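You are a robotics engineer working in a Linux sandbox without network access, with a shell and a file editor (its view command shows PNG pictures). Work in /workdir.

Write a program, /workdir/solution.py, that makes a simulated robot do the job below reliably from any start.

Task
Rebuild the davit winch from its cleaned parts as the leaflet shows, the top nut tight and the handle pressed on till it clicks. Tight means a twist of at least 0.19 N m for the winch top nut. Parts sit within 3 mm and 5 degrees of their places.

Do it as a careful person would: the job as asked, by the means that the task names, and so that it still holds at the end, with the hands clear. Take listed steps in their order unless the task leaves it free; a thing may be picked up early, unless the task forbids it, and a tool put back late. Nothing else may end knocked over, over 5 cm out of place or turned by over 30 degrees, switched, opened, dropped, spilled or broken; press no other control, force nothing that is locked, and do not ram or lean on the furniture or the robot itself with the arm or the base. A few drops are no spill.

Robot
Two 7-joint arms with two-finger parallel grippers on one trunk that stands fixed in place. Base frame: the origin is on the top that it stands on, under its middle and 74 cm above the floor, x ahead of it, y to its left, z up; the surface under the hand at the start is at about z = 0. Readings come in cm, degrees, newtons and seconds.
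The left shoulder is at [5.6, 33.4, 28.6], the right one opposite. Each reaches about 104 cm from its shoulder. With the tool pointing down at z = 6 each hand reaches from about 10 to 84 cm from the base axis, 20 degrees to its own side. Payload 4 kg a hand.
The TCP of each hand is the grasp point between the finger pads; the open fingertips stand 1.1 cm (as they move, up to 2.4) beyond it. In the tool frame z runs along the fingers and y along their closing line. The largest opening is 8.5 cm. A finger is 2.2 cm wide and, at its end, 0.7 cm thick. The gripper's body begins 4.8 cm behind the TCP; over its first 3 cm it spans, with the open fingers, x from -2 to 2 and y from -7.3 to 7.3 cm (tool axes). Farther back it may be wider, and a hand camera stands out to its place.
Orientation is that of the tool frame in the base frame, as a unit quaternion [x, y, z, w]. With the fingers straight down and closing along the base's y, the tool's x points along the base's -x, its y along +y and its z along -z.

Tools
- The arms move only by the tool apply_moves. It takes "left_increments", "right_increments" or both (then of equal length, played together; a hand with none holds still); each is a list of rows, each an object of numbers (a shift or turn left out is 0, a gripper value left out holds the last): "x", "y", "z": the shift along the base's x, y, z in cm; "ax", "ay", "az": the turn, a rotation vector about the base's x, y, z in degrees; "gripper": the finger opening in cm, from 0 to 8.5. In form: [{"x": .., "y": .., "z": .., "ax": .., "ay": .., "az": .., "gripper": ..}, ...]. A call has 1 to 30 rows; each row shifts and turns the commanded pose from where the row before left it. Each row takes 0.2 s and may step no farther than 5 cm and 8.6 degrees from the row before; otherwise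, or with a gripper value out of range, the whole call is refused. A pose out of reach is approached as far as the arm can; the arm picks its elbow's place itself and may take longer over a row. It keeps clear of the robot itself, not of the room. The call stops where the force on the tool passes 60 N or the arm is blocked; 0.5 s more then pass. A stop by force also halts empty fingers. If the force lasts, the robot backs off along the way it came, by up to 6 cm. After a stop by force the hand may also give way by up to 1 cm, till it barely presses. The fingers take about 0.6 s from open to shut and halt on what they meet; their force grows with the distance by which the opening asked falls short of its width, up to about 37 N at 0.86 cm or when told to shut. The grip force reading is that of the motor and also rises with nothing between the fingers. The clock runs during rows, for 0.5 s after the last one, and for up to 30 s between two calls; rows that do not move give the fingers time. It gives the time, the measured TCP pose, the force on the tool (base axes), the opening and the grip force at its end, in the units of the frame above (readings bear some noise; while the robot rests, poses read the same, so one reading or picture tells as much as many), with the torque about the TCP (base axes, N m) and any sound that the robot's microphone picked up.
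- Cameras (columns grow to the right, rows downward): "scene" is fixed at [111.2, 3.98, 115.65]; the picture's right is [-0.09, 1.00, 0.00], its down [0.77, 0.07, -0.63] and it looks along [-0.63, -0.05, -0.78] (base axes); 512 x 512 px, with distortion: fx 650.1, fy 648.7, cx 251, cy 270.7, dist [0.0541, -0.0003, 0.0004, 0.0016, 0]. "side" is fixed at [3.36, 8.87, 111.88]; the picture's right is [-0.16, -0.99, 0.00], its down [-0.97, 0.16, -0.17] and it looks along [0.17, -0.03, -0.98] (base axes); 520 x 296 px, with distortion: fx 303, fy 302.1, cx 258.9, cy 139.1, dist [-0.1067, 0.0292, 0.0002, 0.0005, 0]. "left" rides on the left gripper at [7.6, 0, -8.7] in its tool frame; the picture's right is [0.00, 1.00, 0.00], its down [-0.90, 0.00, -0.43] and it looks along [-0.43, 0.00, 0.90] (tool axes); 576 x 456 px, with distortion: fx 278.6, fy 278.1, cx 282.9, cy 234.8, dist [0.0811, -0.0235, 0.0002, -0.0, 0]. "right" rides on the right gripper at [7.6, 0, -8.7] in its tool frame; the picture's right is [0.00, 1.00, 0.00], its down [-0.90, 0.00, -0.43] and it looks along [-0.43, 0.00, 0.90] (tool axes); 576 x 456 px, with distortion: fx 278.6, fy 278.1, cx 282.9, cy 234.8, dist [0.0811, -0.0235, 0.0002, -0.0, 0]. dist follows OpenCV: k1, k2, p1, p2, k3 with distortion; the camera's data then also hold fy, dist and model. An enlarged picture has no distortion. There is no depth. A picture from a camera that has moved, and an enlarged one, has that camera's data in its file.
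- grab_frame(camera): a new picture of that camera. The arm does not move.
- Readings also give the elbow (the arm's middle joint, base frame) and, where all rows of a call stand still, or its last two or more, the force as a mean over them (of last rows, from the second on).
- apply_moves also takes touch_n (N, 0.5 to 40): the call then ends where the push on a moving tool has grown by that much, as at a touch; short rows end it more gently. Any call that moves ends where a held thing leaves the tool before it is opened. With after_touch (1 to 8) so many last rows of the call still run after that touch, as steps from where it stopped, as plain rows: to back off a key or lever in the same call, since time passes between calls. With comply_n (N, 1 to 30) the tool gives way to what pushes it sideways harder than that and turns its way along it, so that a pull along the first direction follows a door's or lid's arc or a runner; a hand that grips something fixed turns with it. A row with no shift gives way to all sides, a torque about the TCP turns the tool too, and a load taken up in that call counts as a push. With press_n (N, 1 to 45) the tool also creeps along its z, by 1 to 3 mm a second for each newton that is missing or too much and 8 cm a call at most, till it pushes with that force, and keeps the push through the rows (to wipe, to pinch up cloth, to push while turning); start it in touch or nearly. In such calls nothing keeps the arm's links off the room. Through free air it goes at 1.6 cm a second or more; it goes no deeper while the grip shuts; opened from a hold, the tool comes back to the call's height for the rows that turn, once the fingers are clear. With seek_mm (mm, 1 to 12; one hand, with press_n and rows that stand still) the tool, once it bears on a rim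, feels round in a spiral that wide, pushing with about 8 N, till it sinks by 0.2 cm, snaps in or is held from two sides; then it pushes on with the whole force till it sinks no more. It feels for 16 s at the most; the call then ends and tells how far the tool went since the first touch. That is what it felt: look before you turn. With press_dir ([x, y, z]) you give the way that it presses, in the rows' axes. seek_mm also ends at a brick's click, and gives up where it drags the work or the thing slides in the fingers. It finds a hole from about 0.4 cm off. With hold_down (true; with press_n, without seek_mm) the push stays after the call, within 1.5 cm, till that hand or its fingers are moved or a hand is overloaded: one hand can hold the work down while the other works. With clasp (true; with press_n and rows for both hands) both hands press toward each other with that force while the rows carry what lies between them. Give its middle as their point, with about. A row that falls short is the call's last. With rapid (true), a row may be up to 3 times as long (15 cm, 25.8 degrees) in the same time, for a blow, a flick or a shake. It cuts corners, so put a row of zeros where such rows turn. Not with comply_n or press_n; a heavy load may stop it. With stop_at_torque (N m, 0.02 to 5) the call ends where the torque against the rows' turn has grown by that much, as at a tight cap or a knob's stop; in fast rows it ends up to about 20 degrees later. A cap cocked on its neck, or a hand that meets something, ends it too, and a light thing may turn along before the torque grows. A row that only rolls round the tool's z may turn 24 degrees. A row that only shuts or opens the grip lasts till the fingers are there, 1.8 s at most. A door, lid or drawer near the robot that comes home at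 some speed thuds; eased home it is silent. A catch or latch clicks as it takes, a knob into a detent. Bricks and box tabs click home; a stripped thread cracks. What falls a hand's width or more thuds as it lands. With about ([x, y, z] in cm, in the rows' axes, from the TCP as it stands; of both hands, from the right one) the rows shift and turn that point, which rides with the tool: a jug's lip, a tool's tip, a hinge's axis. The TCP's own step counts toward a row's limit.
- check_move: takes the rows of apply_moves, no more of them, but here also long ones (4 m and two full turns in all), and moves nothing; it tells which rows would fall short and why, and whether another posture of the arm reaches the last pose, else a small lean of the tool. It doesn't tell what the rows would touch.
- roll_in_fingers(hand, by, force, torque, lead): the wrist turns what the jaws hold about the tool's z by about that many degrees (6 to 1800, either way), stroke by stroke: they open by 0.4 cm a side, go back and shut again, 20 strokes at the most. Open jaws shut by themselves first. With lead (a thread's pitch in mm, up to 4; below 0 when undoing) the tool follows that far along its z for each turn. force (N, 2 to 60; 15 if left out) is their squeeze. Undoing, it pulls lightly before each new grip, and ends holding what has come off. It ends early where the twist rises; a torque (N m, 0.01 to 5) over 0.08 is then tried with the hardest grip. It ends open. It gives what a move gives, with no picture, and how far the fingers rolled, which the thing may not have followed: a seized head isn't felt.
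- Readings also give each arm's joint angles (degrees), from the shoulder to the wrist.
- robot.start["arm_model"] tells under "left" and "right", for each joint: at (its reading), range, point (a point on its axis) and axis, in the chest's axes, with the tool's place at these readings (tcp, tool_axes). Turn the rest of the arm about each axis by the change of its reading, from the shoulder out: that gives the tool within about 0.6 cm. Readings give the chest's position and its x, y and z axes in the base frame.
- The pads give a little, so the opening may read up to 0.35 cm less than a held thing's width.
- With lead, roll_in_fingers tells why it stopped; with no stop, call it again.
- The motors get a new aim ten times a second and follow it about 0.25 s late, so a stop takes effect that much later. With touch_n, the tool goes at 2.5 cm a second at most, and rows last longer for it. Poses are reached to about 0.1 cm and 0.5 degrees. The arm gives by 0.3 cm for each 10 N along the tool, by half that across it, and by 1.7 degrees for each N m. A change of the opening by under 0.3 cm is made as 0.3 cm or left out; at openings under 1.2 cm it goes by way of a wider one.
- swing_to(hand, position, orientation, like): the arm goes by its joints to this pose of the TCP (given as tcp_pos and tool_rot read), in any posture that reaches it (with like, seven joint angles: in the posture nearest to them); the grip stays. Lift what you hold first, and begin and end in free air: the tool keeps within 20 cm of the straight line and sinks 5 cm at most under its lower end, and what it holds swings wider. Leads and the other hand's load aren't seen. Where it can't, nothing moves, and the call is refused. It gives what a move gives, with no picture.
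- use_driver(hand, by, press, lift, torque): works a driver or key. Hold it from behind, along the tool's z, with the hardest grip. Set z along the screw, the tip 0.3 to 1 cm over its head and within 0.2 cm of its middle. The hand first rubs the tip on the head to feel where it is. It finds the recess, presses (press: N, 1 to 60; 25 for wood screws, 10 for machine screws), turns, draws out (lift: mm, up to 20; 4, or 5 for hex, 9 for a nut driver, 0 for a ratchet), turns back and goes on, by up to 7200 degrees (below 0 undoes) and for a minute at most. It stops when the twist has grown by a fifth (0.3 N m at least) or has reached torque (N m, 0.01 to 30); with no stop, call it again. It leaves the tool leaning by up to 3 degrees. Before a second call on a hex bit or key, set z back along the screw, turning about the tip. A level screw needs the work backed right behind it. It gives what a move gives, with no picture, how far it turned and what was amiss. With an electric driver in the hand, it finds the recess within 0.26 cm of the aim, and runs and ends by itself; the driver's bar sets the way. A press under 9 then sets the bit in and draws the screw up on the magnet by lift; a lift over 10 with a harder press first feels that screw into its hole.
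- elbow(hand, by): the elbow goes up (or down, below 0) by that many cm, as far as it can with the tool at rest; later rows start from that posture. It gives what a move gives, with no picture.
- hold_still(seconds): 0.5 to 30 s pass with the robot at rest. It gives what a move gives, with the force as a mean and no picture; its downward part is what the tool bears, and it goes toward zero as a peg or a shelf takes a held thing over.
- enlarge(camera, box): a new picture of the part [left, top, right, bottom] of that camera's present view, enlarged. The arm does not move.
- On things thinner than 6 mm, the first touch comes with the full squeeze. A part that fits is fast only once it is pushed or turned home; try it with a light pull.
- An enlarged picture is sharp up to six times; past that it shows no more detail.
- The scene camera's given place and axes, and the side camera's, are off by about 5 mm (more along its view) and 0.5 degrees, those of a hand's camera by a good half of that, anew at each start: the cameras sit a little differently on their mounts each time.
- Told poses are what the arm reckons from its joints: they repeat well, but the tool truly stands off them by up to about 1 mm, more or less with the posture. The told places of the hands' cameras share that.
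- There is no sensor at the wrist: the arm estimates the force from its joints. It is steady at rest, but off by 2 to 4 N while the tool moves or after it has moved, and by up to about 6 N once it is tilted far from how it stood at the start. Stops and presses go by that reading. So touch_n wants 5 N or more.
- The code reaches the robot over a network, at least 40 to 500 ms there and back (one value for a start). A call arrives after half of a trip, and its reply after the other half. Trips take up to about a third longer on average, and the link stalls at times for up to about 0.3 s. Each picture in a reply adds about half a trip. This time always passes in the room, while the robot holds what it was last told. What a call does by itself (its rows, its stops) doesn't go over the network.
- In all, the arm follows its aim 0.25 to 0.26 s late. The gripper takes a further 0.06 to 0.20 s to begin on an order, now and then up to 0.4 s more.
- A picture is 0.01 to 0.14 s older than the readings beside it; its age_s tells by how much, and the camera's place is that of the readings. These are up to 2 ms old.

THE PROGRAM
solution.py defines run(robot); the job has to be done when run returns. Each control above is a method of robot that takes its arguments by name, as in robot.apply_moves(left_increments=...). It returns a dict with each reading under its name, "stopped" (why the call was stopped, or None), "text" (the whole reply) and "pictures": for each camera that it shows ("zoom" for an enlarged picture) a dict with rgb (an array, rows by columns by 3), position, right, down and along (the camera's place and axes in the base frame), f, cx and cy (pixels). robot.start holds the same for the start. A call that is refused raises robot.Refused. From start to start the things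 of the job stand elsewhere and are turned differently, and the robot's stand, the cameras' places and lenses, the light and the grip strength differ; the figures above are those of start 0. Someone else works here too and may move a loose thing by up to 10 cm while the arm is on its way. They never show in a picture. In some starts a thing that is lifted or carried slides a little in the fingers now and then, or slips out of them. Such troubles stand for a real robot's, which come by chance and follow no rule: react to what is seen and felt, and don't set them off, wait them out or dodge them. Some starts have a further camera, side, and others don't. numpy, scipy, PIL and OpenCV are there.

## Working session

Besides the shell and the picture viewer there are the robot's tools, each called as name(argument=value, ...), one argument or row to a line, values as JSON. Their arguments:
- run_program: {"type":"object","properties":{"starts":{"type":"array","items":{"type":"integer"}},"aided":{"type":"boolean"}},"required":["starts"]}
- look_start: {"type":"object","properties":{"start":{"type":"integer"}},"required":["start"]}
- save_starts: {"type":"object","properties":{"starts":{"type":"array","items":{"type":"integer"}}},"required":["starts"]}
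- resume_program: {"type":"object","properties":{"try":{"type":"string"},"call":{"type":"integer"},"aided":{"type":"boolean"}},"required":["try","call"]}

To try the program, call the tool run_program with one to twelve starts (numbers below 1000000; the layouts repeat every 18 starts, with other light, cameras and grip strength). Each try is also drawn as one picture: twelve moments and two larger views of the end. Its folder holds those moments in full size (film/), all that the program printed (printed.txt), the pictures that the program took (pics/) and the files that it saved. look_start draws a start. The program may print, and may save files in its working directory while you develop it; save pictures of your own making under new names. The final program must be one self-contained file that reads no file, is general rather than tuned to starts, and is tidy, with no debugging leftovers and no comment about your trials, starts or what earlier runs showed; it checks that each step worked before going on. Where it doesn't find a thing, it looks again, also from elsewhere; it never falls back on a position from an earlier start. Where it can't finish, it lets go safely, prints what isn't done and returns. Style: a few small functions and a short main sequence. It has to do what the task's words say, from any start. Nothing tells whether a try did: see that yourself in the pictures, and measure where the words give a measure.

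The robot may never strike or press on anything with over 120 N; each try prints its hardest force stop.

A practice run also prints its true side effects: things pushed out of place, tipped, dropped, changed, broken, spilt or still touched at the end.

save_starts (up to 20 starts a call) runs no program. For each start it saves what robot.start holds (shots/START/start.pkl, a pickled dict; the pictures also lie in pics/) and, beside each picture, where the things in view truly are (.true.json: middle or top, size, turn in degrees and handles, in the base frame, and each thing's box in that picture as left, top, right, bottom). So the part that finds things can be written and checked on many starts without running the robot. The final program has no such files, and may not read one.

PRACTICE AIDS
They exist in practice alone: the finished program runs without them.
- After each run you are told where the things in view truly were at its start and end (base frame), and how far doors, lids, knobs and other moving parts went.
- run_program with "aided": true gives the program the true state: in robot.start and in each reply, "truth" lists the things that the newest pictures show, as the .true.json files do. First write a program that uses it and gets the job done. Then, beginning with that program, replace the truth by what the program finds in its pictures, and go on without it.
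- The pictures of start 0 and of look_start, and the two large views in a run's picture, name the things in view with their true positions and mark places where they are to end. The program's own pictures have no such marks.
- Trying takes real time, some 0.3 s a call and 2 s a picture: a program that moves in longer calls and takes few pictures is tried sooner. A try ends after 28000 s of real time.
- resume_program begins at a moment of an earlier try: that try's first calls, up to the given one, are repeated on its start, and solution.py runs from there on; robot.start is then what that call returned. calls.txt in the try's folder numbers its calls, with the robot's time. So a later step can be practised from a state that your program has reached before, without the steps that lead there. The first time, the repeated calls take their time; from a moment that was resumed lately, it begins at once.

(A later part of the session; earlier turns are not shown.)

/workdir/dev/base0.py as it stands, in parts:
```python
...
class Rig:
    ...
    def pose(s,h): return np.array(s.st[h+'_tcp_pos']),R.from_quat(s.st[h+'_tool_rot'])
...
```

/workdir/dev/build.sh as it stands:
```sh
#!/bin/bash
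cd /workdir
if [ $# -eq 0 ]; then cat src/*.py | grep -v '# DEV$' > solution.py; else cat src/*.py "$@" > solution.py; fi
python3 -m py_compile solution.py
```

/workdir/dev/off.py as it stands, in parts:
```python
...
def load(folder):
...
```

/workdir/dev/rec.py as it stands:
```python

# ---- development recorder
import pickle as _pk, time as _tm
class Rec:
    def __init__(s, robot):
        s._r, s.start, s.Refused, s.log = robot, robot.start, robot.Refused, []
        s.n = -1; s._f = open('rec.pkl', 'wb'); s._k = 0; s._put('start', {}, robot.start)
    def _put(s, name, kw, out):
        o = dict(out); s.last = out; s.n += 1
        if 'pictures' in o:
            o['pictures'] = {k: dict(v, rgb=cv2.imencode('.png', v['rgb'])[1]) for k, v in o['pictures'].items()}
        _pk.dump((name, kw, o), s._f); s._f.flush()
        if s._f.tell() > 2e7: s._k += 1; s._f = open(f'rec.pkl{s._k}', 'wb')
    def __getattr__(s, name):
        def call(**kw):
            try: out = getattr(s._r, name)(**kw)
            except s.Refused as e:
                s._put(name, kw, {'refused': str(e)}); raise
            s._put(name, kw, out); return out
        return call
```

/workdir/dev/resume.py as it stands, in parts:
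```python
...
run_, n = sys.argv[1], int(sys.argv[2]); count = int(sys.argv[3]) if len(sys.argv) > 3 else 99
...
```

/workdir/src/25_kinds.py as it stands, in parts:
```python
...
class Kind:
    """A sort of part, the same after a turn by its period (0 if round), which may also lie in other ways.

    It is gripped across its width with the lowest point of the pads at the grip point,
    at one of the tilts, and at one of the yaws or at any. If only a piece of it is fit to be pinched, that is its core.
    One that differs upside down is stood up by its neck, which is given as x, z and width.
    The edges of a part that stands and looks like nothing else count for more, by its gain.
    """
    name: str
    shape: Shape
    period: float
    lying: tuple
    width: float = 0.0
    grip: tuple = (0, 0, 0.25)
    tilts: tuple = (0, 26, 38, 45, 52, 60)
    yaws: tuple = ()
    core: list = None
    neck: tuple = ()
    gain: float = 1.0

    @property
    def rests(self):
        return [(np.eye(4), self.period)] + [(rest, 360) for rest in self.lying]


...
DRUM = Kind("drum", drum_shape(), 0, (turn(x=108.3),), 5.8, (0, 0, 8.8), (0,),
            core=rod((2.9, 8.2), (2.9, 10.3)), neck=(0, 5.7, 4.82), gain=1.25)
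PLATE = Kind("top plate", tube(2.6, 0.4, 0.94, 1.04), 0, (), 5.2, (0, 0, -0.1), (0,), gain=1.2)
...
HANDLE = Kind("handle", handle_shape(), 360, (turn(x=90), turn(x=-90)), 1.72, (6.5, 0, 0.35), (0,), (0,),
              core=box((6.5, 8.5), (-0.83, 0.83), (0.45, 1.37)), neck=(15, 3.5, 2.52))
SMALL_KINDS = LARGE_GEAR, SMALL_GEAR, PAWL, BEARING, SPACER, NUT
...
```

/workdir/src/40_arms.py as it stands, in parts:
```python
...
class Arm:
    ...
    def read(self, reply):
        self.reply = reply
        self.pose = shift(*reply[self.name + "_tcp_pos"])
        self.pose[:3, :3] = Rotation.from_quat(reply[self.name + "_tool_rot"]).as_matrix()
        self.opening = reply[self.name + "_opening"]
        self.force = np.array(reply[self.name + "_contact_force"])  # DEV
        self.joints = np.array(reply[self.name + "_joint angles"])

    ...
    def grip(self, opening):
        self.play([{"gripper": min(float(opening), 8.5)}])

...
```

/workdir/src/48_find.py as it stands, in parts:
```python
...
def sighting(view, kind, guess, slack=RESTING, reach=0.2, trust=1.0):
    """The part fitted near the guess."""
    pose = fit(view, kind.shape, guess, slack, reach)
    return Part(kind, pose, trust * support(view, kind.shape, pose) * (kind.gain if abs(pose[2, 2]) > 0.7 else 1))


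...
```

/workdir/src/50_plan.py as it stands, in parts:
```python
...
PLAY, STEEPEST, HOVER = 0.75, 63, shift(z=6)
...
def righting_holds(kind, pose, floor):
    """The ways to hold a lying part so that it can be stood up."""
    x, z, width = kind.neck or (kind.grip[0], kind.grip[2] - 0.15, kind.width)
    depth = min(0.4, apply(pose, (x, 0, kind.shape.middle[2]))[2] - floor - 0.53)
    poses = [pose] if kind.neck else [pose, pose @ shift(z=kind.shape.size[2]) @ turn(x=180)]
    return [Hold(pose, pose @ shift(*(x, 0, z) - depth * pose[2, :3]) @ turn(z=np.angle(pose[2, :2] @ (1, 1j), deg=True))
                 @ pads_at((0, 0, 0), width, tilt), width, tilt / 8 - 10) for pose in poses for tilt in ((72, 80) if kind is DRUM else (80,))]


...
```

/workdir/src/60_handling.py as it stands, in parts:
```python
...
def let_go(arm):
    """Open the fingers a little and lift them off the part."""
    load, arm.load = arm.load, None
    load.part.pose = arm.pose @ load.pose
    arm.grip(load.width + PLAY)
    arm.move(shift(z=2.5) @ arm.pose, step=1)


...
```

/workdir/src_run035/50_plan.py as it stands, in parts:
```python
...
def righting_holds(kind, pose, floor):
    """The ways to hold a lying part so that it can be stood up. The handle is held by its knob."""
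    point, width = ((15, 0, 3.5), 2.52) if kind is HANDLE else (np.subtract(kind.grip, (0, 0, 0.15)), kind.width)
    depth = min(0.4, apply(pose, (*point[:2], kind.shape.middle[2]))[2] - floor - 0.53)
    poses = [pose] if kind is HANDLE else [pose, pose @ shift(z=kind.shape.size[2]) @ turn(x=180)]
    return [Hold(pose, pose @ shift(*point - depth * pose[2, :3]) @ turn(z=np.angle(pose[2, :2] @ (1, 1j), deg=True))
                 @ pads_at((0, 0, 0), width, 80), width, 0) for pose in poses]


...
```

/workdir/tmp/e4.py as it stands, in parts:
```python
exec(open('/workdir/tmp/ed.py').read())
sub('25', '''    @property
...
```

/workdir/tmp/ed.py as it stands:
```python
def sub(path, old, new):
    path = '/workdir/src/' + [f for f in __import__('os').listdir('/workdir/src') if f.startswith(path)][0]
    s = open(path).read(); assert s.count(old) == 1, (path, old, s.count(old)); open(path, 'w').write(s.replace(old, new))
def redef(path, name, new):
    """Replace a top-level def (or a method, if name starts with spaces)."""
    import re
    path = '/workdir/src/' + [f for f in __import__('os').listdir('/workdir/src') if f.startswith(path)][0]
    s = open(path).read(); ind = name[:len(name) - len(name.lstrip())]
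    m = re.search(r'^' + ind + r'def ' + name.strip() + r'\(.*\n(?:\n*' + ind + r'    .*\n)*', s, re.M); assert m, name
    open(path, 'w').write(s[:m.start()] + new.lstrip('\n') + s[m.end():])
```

```bash
cd /workdir && cat > tmp/extra.py <<'EOF'
_recover = recover
def recover(bench, n=[0]):
    _recover(bench); n[0] += 1
    if n[0] > 3: raise SystemExit
EOF
python3 dev/resume.py 036_start104 29 1 tmp/extra.py
```

```text
call 29
```

resume_program(
  try="036_start104",
  call=426,
  aided=true,
)

```text
start 104: the program ran to its end; ended at 927 s after 47 calls; force stops 0; side effects: none; picture: runs/043_start104/film.png
truly, at the start (base frame, cm): large winch gear middle [16.3, 34.1, 0.7], turned 20.0 degrees; small winch gear middle [29.9, 36.1, 1.9], turned 125.0 degrees; small winch gear middle [23.7, 30.6, 1.9], turned -87.0 degrees; small winch gear middle [15.6, 5.1, 0.7], turned -133.0 degrees; gear carrier middle [44.3, 17.2, 2.2], turned -113.0 degrees; winch pawl middle [45.4, 8.5, 1.9], turned -146.0 degrees; winch pawl middle [16.3, 20.5, 0.7], turned -31.0 degrees; winch pawl middle [23.5, 23.1, 1.9], turned 159.0 degrees; roller bearing middle [46.0, 27.0, 2.5], turned -90.0 degrees; bearing spacer middle [39.9, 36.7, 2.0], turned -54.0 degrees; roller bearing middle [45.8, 33.5, 2.5], turned -4.0 degrees; winch drum middle [44.4, -19.0, 6.4], turned -90.0 degrees; winch top plate middle [45.6, -32.0, 2.5], turned -90.0 degrees; winch top nut middle [34.9, -33.6, 1.8], turned -86.0 degrees; winch handle middle [15.8, -5.5, 1.3], turned 91.0 degrees; winch pedestal middle [37.0, 0.0, 9.1], turned -90.0 degrees
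truly, at the end (base frame, cm): gear carrier middle [37.0, 0.0, 5.6], turned -90.0 degrees; roller bearing middle [37.0, 0.0, 12.0], turned -9.0 degrees; winch drum middle [37.1, 0.0, 8.4], turned -48.0 degrees; winch top plate middle [45.6, -32.0, 2.5], turned -90.0 degrees; winch handle middle [15.8, -5.5, 1.3], turned 91.0 degrees; winch pedestal middle [37.0, 0.0, 9.1], turned -90.0 degrees; winch work board middle [37.0, 0.0, 1.4], turned -90.0 degrees; winch leaflet middle [71.4, 0.0, 13.3], turned -91.0 degrees
truly, parts that move: watermaker seacock turns from 0 (shut) to 90 (open) degrees: -0 at the start, -0 to -0 on the way, -0 at the end
done
```

```bash
cd /workdir; cut -c1-170 runs/043_start104/log.txt | head -32
```

```text
    play right 19 {} 846.50 [ 39.14 -31.17  31.83] [ 0.   1.9 -0.7] 8.51 None 
  found 7 drum 0.57 [ 35.95 -26.65   5.56] lean 108 yaw -172 true drum off [ 0.05 -0.05 -0.04] tilt 108 yaw 66.0 | drumL:0.57 drum:0.12 drum:0.11 ev 15.53
PLAN aside drum right 2.02 [ 35.95 -26.65   5.56] tilt 36 w 4.82 yaw 98 120 [ 36.34 -18.93   9.66] call 7 t 847.70
    play right 19 {} 856.00 [ 36.3  -29.22  22.01] [1.5 0.9 0. ] 8.51 None 
    play right 10 {'touch_n': 20} 860.60 [ 36.27 -29.15  11.97] [1.7 1.  0.8] 8.51 None 
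    play right 1 {} 861.70 [ 36.27 -29.16  11.99] [1.5 1.1 1. ] 5.62 None 
  found 12 drum 0.67 [ 35.97 -26.67   5.55] lean 108 yaw -172 true drum off [ 0.07 -0.07 -0.05] tilt 108 yaw 66.0 | drumL:0.67 drumL:0.67 drumL:0.19 ev 11.49
    play right 4 {'touch_n': 14} 866.60 [ 36.32 -29.27   8.19] [1.8 0.4 0.6] 5.62 None 
    play right 1 {} 867.40 [ 36.32 -29.25   8.32] [ 1.4 -0.3  0.3] 5.62 None 
    play right 4 {'touch_n': 9} 869.00 [ 36.27 -29.15   6.04] [2.2 0.1 0.4] 5.62 None 
    play right 1 {} 870.80 [ 36.28 -29.19   6.03] [2.3 0.6 0.6] 4.75 None 
  gripped 4.75 4.82
    play right 3 {'touch_n': 25} 872.30 [ 36.31 -29.22   8.27] [ 2.3  1.4 -3.8] 4.75 None 
    play right 5 {} 874.10 [ 36.32 -29.25  27.48] [ 3.5  0.6 -4.1] 4.75 None 
    play right 14 {} 878.00 [ 34.37 -18.94  27.5 ] [ 0.3 -0.4 -4.2] 4.75 None 
    play right 15 {'touch_n': 20} 884.70 [ 34.4  -18.96  12.65] [ 0.1  0.8 -2.2] 4.75 None 
    play right 7 {'touch_n': 7} 886.70 [ 34.33 -18.92   9.58] [-0.2  1.5  0.1] 4.75 None 
    play right 1 {} 888.20 [ 34.37 -18.89   9.59] [ 1.5  2.5 -0.3] 5.62 None 
    play right 3 {} 889.50 [ 34.3  -19.04  11.89] [ 1.5  0.6 -3.4] 5.66 None 
PLAN direct drum right 1.07 [ 34.41 -19.     6.45] tilt 0 w 5.80 yaw 105 105 [37.01 -0.05 13.89] call 24 t 889.50
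    play right 11 {} 892.80 [ 34.47 -18.83  22.07] [0.3 0.  1.8] 5.59 None 
    play right 5 {'touch_n': 20} 895.10 [ 34.37 -19.    17.88] [ 0.3  1.4 -0.1] 5.59 None 
    play right 1 {} 896.20 [ 34.37 -19.01  17.89] [ 0.4  1.3 -0.1] 6.61 None 
  found 29 drum 0.89 [ 35.22 -19.68   6.46] lean 0 yaw 178 true drum off [0.02 0.02 0.06] tilt 0 yaw -50.0 | drum:0.89 drumL:0.12 drumL:0.10 ev 31.55
    play right 4 {'touch_n': 14} 900.50 [ 35.2  -19.71  14.08] [-0.2  0.4  1. ] 6.61 None 
    play right 1 {} 901.40 [ 35.2  -19.63  14.22] [-0.5 -0.4  0.8] 6.61 None 
    play right 4 {'touch_n': 9} 902.90 [ 35.26 -19.64  11.91] [ 0.6 -0.1  1.6] 6.61 None 
    play right 1 {} 904.70 [ 35.23 -19.65  11.92] [1.7 0.3 1.4] 5.78 None 
  gripped 5.78 5.80
    play right 3 {'touch_n': 25} 906.20 [ 35.27 -19.72  14.14] [ 0.4  0.6 -2.7] 5.78 None 
    play right 4 {} 907.70 [ 35.21 -19.72  29.72] [ 0.6  1.8 -4.8] 5.78 None 
    play right 6 {} 910.50 [37.05 -0.02 29.7 ] [-0.1 -0.4 -4.9] 5.78 None 
```

```bash
cd /workdir && python3 - <<'EOF'
exec(open('tmp/ed.py').read())
sub('25','which is given as x, z and width.','which is given as x, z, width and tilt.')
sub('25','neck=(0, 5.7, 4.82)','neck=(0, 5.7, 4.82, 72)')
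sub('25','neck=(15, 3.5, 2.52)','neck=(15, 3.5, 2.52, 80)')
sub('50','x, z, width = kind.neck or (kind.grip[0], kind.grip[2] - 0.15, kind.width)','x, z, width, tilt = kind.neck or (kind.grip[0], kind.grip[2] - 0.15, kind.width, 80)')
sub('50','width, tilt / 8 - 10) for pose in poses for tilt in ((72, 80) if kind is DRUM else (80,))]','width, 0) for pose in poses]')
sub('60','    arm.grip(load.width + PLAY)\n','    arm.grip(max(load.width, DRUM.width * (load.part.kind is DRUM)) + PLAY)\n')
EOF
cat dev/drop.py > tmp/extra.py; cat >> tmp/extra.py <<'EOF'
CHANCE = dict.fromkeys(CHANCE, 1.0)
_recover = recover
def recover(bench, n=[0]):
    _recover(bench); n[0] += 1
    if n[0] > 9: raise SystemExit
EOF
python3 dev/resume.py 036_start104 29 4 tmp/extra.py
```

```text
call 29
```

resume_program(
  try="036_start104",
  call=426,
  aided=true,
)

```text
start 104: the program ran to its end; ended at 1692 s after 390 calls; force stops 0; side effects: winch drum was dropped, not set down; winch handle was dropped, not set down; picture: runs/044_start104/film.png
truly, at the start (base frame, cm): large winch gear middle [16.3, 34.1, 0.7], turned 20.0 degrees; small winch gear middle [29.9, 36.1, 1.9], turned 125.0 degrees; small winch gear middle [23.7, 30.6, 1.9], turned -87.0 degrees; small winch gear middle [15.6, 5.1, 0.7], turned -133.0 degrees; gear carrier middle [44.3, 17.2, 2.2], turned -113.0 degrees; winch pawl middle [45.4, 8.5, 1.9], turned -146.0 degrees; winch pawl middle [16.3, 20.5, 0.7], turned -31.0 degrees; winch pawl middle [23.5, 23.1, 1.9], turned 159.0 degrees; roller bearing middle [46.0, 27.0, 2.5], turned -90.0 degrees; bearing spacer middle [39.9, 36.7, 2.0], turned -54.0 degrees; roller bearing middle [45.8, 33.5, 2.5], turned -4.0 degrees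; winch drum middle [44.4, -19.0, 6.4], turned -90.0 degrees; winch top plate middle [45.6, -32.0, 2.5], turned -90.0 degrees; winch top nut middle [34.9, -33.6, 1.8], turned -86.0 degrees; winch handle middle [15.8, -5.5, 1.3], turned 91.0 degrees; winch pedestal middle [37.0, 0.0, 9.1], turned -90.0 degrees
truly, at the end (base frame, cm): gear carrier middle [37.0, 0.0, 5.6], turned -90.0 degrees; roller bearing middle [37.0, 0.0, 12.0], turned -9.0 degrees; winch drum middle [37.1, 0.1, 8.4], turned -124.0 degrees; winch top plate middle [37.0, 0.0, 13.9], turned -90.0 degrees; winch top nut middle [37.0, 0.0, 14.7], turned -135.0 degrees; winch handle middle [37.0, -7.5, 19.2], turned -91.0 degrees; winch pedestal middle [37.0, 0.0, 9.1], turned -90.0 degrees; winch work board middle [37.0, 0.0, 1.4], turned -90.0 degrees; winch leaflet middle [71.4, 0.0, 13.3], turned -91.0 degrees; watermaker pressure knob middle [59.8, -71.0, 39.0], turned to 0.0 degrees (shut 0.0, open 180.0)
truly, parts that move: watermaker seacock turns from 0 (shut) to 90 (open) degrees: -0 at the start, -0 to -0 on the way, -0 at the end; watermaker pressure knob turns from 0 (shut) to 180 (open) degrees: 0 at the start, 0 to 0 on the way, 0 at the end
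done
```

```bash
cd /workdir; python3 dev/sum.py 044; grep -E "^  found|DROP|PLAN" runs/044_start104/log.txt | cut -c1-150 | head -50
```

```text
== 044_start104 done
   aside drum | DROP drum 23 [ 34.9 -22.05 27.45] | TROUBLE the drum is not in the fingers call 24 | DROP drum 49 [35.89 -3.92 29.73] | LOST call 50 [35.89 -3.94 29.73] | TROUBLE the drum is not where it should be call 57 | aside drum | DROP drum 91 [ 38.17 -22.9 27.5 ] | TROUBLE the drum is not in the fingers call 92 | aside drum | +drum | +top | tight | tight | +top | aside handle | DROP handle 326 [36.39 10.19 29.01] | LOST call 327 [36.43 10.19 29.01] | TROUBLE the handle is not where it should be call 334 | aside handle | +hand | pressFalse | press True
  found 7 drum 0.57 [ 35.95 -26.65   5.56] lean 108 yaw -172 true drum off [ 0.05 -0.05 -0.04] tilt 108 yaw 66.0 | drumL:0.57 drum:0.12 drum:0.11 ev 1
PLAN aside drum right 3.02 [ 35.95 -26.65   5.56] tilt 36 w 4.82 yaw 98 120 [ 36.34 -18.93   9.66] call 7 t 847.70
  found 12 drum 0.69 [ 35.96 -26.69   5.56] lean 108 yaw -172 true drum off [ 0.06 -0.09 -0.04] tilt 108 yaw 66.0 | drumL:0.69 drumL:0.68 drum:0.13 ev
DROP drum 23 [ 34.9  -22.05  27.45]
  found 36 drum 0.91 [ 31.45 -19.84   6.43] lean 0 yaw 2 true drum off [0.05 0.06 0.03] tilt 0 yaw -52.0 | drum:0.91 drumL:0.14 drumL:0.16 ev 32.82
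PLAN direct drum right 0.85 [ 31.45 -19.84   6.43] tilt 0 w 5.80 yaw -178 180 [37.01 -0.05 13.89] call 36 t 894.90
  found 41 drum 0.86 [ 31.47 -19.87   6.45] lean 0 yaw -179 true drum off [0.07 0.03 0.05] tilt 0 yaw -52.0 | drum:0.86 drum:0.84 drumL:0.10 ev 32.26
DROP drum 49 [35.89 -3.92 29.73]
  found 78 drum 0.57 [ 38.01 -20.38   5.56] lean 108 yaw -178 true drum off [ 0.01 -0.08 -0.04] tilt 109 yaw 83.0 | drumL:0.57 drumL:0.15 drum:0.15 ev
PLAN aside drum right 3.41 [ 38.01 -20.38   5.56] tilt 36 w 4.82 yaw 92 -60 [ 33.62 -21.15   9.66] call 78 t 950.70
  found 83 drum 0.49 [ 38.08 -20.36   5.62] lean 109 yaw -177 true drum off [ 0.08 -0.06  0.02] tilt 109 yaw 83.0 | drumL:0.47 drumL:0.45 drum:0.12 ev
DROP drum 91 [ 38.17 -22.9   27.5 ]
  found 99 drum 0.55 [ 35.32 -34.35   5.55] lean 108 yaw -12 true drum off [ 0.02 -0.05 -0.05] tilt 109 yaw 141.0 | drumL:0.55 drum:0.15 drum:0.10 ev 
PLAN aside drum right 3.01 [ 35.32 -34.35   5.55] tilt 36 w 4.82 yaw -102 -90 [ 32.96 -27.32   9.66] call 102 t 988.20
  found 107 drum 0.50 [ 35.33 -34.39   5.63] lean 109 yaw -9 true drum off [ 0.03 -0.09  0.03] tilt 109 yaw 141.0 | drumL:0.39 drumL:0.37 drumL:0.12 d
PLAN direct drum right 1.15 [ 33.   -27.18   6.33] tilt 0 w 5.80 yaw 180 180 [37.01 -0.05 13.89] call 119 t 1034.40
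  found 124 drum 0.65 [ 32.8  -26.55   7.04] lean 7 yaw 3 true drum off [ 0.   -0.05  0.04] tilt 7 yaw -122.0 | drum:0.36 drumL:0.12 drum:0.12 ev 21.4
PLAN direct drum right 0.39 [ 32.8  -26.55   7.04] tilt 7 w 5.80 yaw -177 180 [37.01 -0.05 13.89] call 124 t 1043.50
  found 129 drum 0.85 [ 32.82 -26.51   7.02] lean 7 yaw 3 true drum off [ 0.02 -0.01  0.02] tilt 7 yaw -122.0 | drum:0.85 drum:0.37 drumL:0.13 ev 32.0
  found 153 drum 0.91 [37.09  0.06  8.44] lean 0 yaw -179 true drum off [-0.01 -0.04  0.04] tilt 0 yaw -124.0 | drum:0.91 drum:0.91 drumL:0.17 ev 33.5
PLAN direct top plate right 2.06 [ 45.65 -32.06   2.08] tilt 15 w 5.20 yaw -8 -15 [37.3  -0.12 16.12] call 153 t 1083.40
  found 158 top plate 0.80 [ 45.58 -32.08   2.5 ] lean 25 yaw -166 true top plate off [-0.02 -0.08 -0.  ] tilt 25 yaw -90.0 | top pla:0.35 top pla:0.2
  found 180 top plate 0.96 [37.02 -0.02 13.92] lean 0 yaw -165 true top plate off [ 0.02 -0.02  0.02] tilt 0 yaw -90.0 | top pla:0.96 top pla:0.08 top
  found 205 top nut 0.69 [ 34.82 -33.64   1.81] lean 0 yaw -178 true top nut off [-0.08 -0.04  0.01] tilt 0 yaw -86.0 | top nut:0.69 top nutL:0.12 top
PLAN direct top nut right 1.72 [ 34.82 -33.64   1.81] tilt 0 w 3.46 yaw -178 180 [37.01 -0.05 17.97] call 205 t 1168.30
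  found 210 top nut 0.73 [ 34.86 -33.64   1.85] lean 0 yaw 2 true top nut off [-0.04 -0.04  0.05] tilt 0 yaw -86.0 | top nut:0.73 top nut:0.73 top nut
  found 293 top nut 0.71 [37.03 -0.04 14.73] lean 0 yaw -178 true top nut off [ 0.03 -0.04  0.03] tilt 0 yaw -135.0 | top nut:0.71 top nutL:0.14 top n
PLAN aside handle right 4.46 [15.47 -5.57  1.29] tilt 10 w 2.52 yaw -179 -150 [31.8  29.6   6.86] call 293 t 1441.10
  found 298 handle 0.56 [15.53 -5.53  1.26] lean 90 yaw 1 true handle off [-0.27 -0.03 -0.04] tilt 90 yaw 91.0 | handleL:0.56 handleL:0.56 handleL:0.3
PLAN direct handle right 3.31 [35.83 23.31  4.66] tilt 0 w 1.72 yaw 120 -90 [37.   -6.55 18.34] call 310 t 1487.80
  found 315 handle 0.62 [35.92 23.31  4.67] lean 0 yaw 119 true handle off [ 0.02 -0.09 -0.23] tilt 0 yaw 119.0 | handle:0.62 handle:0.60 handle:0.49 
DROP handle 326 [36.39 10.19 29.01]
  found 340 handle 0.56 [38.71  9.39  4.88] lean 0 yaw 137 true handle off [ 0.11 -0.31 -0.82] tilt 7 yaw 135.0 | handle:0.56 handleL:0.42 handle:0.56
PLAN aside handle right 5.45 [38.71  9.39  4.88] tilt 12 w 1.66 yaw 137 -163 [35.8  23.57  4.25] call 340 t 1543.10
  found 345 handle 0.63 [38.81  9.25  4.95] lean 0 yaw 135 true handle off [ 0.21 -0.45 -0.75] tilt 7 yaw 135.0 | handle:0.59 handle:0.63 handle:0.55 
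PLAN direct handle left 2.54 [36.92 24.06  4.81] tilt 0 w 1.72 yaw -165 -90 [37.   -6.55 18.34] call 357 t 1163.40
  found 364 handle 0.62 [36.91 23.83  4.86] lean 0 yaw -165 true handle off [ 0.01 -0.07 -0.04] tilt 0 yaw -165.0 | handle:0.62 handle:0.62 handle:0.3
  found 385 handle 0.58 [36.96 -7.55 19.31] lean 0 yaw -90 true handle off [-0.04 -0.05  0.01] tilt 0 yaw -91.0 | handle:0.58 handleL:0.41 handleL:0.3
```

```bash
cd /workdir && python3 - <<'EOF'
exec(open('tmp/ed.py').read())
sub('48','(kind.gain if abs(pose[2, 2]) > 0.7 else 1)','(kind.gain if abs(pose[2, 2]) > 0.7 or kind is DRUM else 1)')
EOF
rm -rf src_run045; cp -r src src_run045; dev/build.sh dev/rec.py dev/truth.py dev/drop.py
```

```text
(no output)
```

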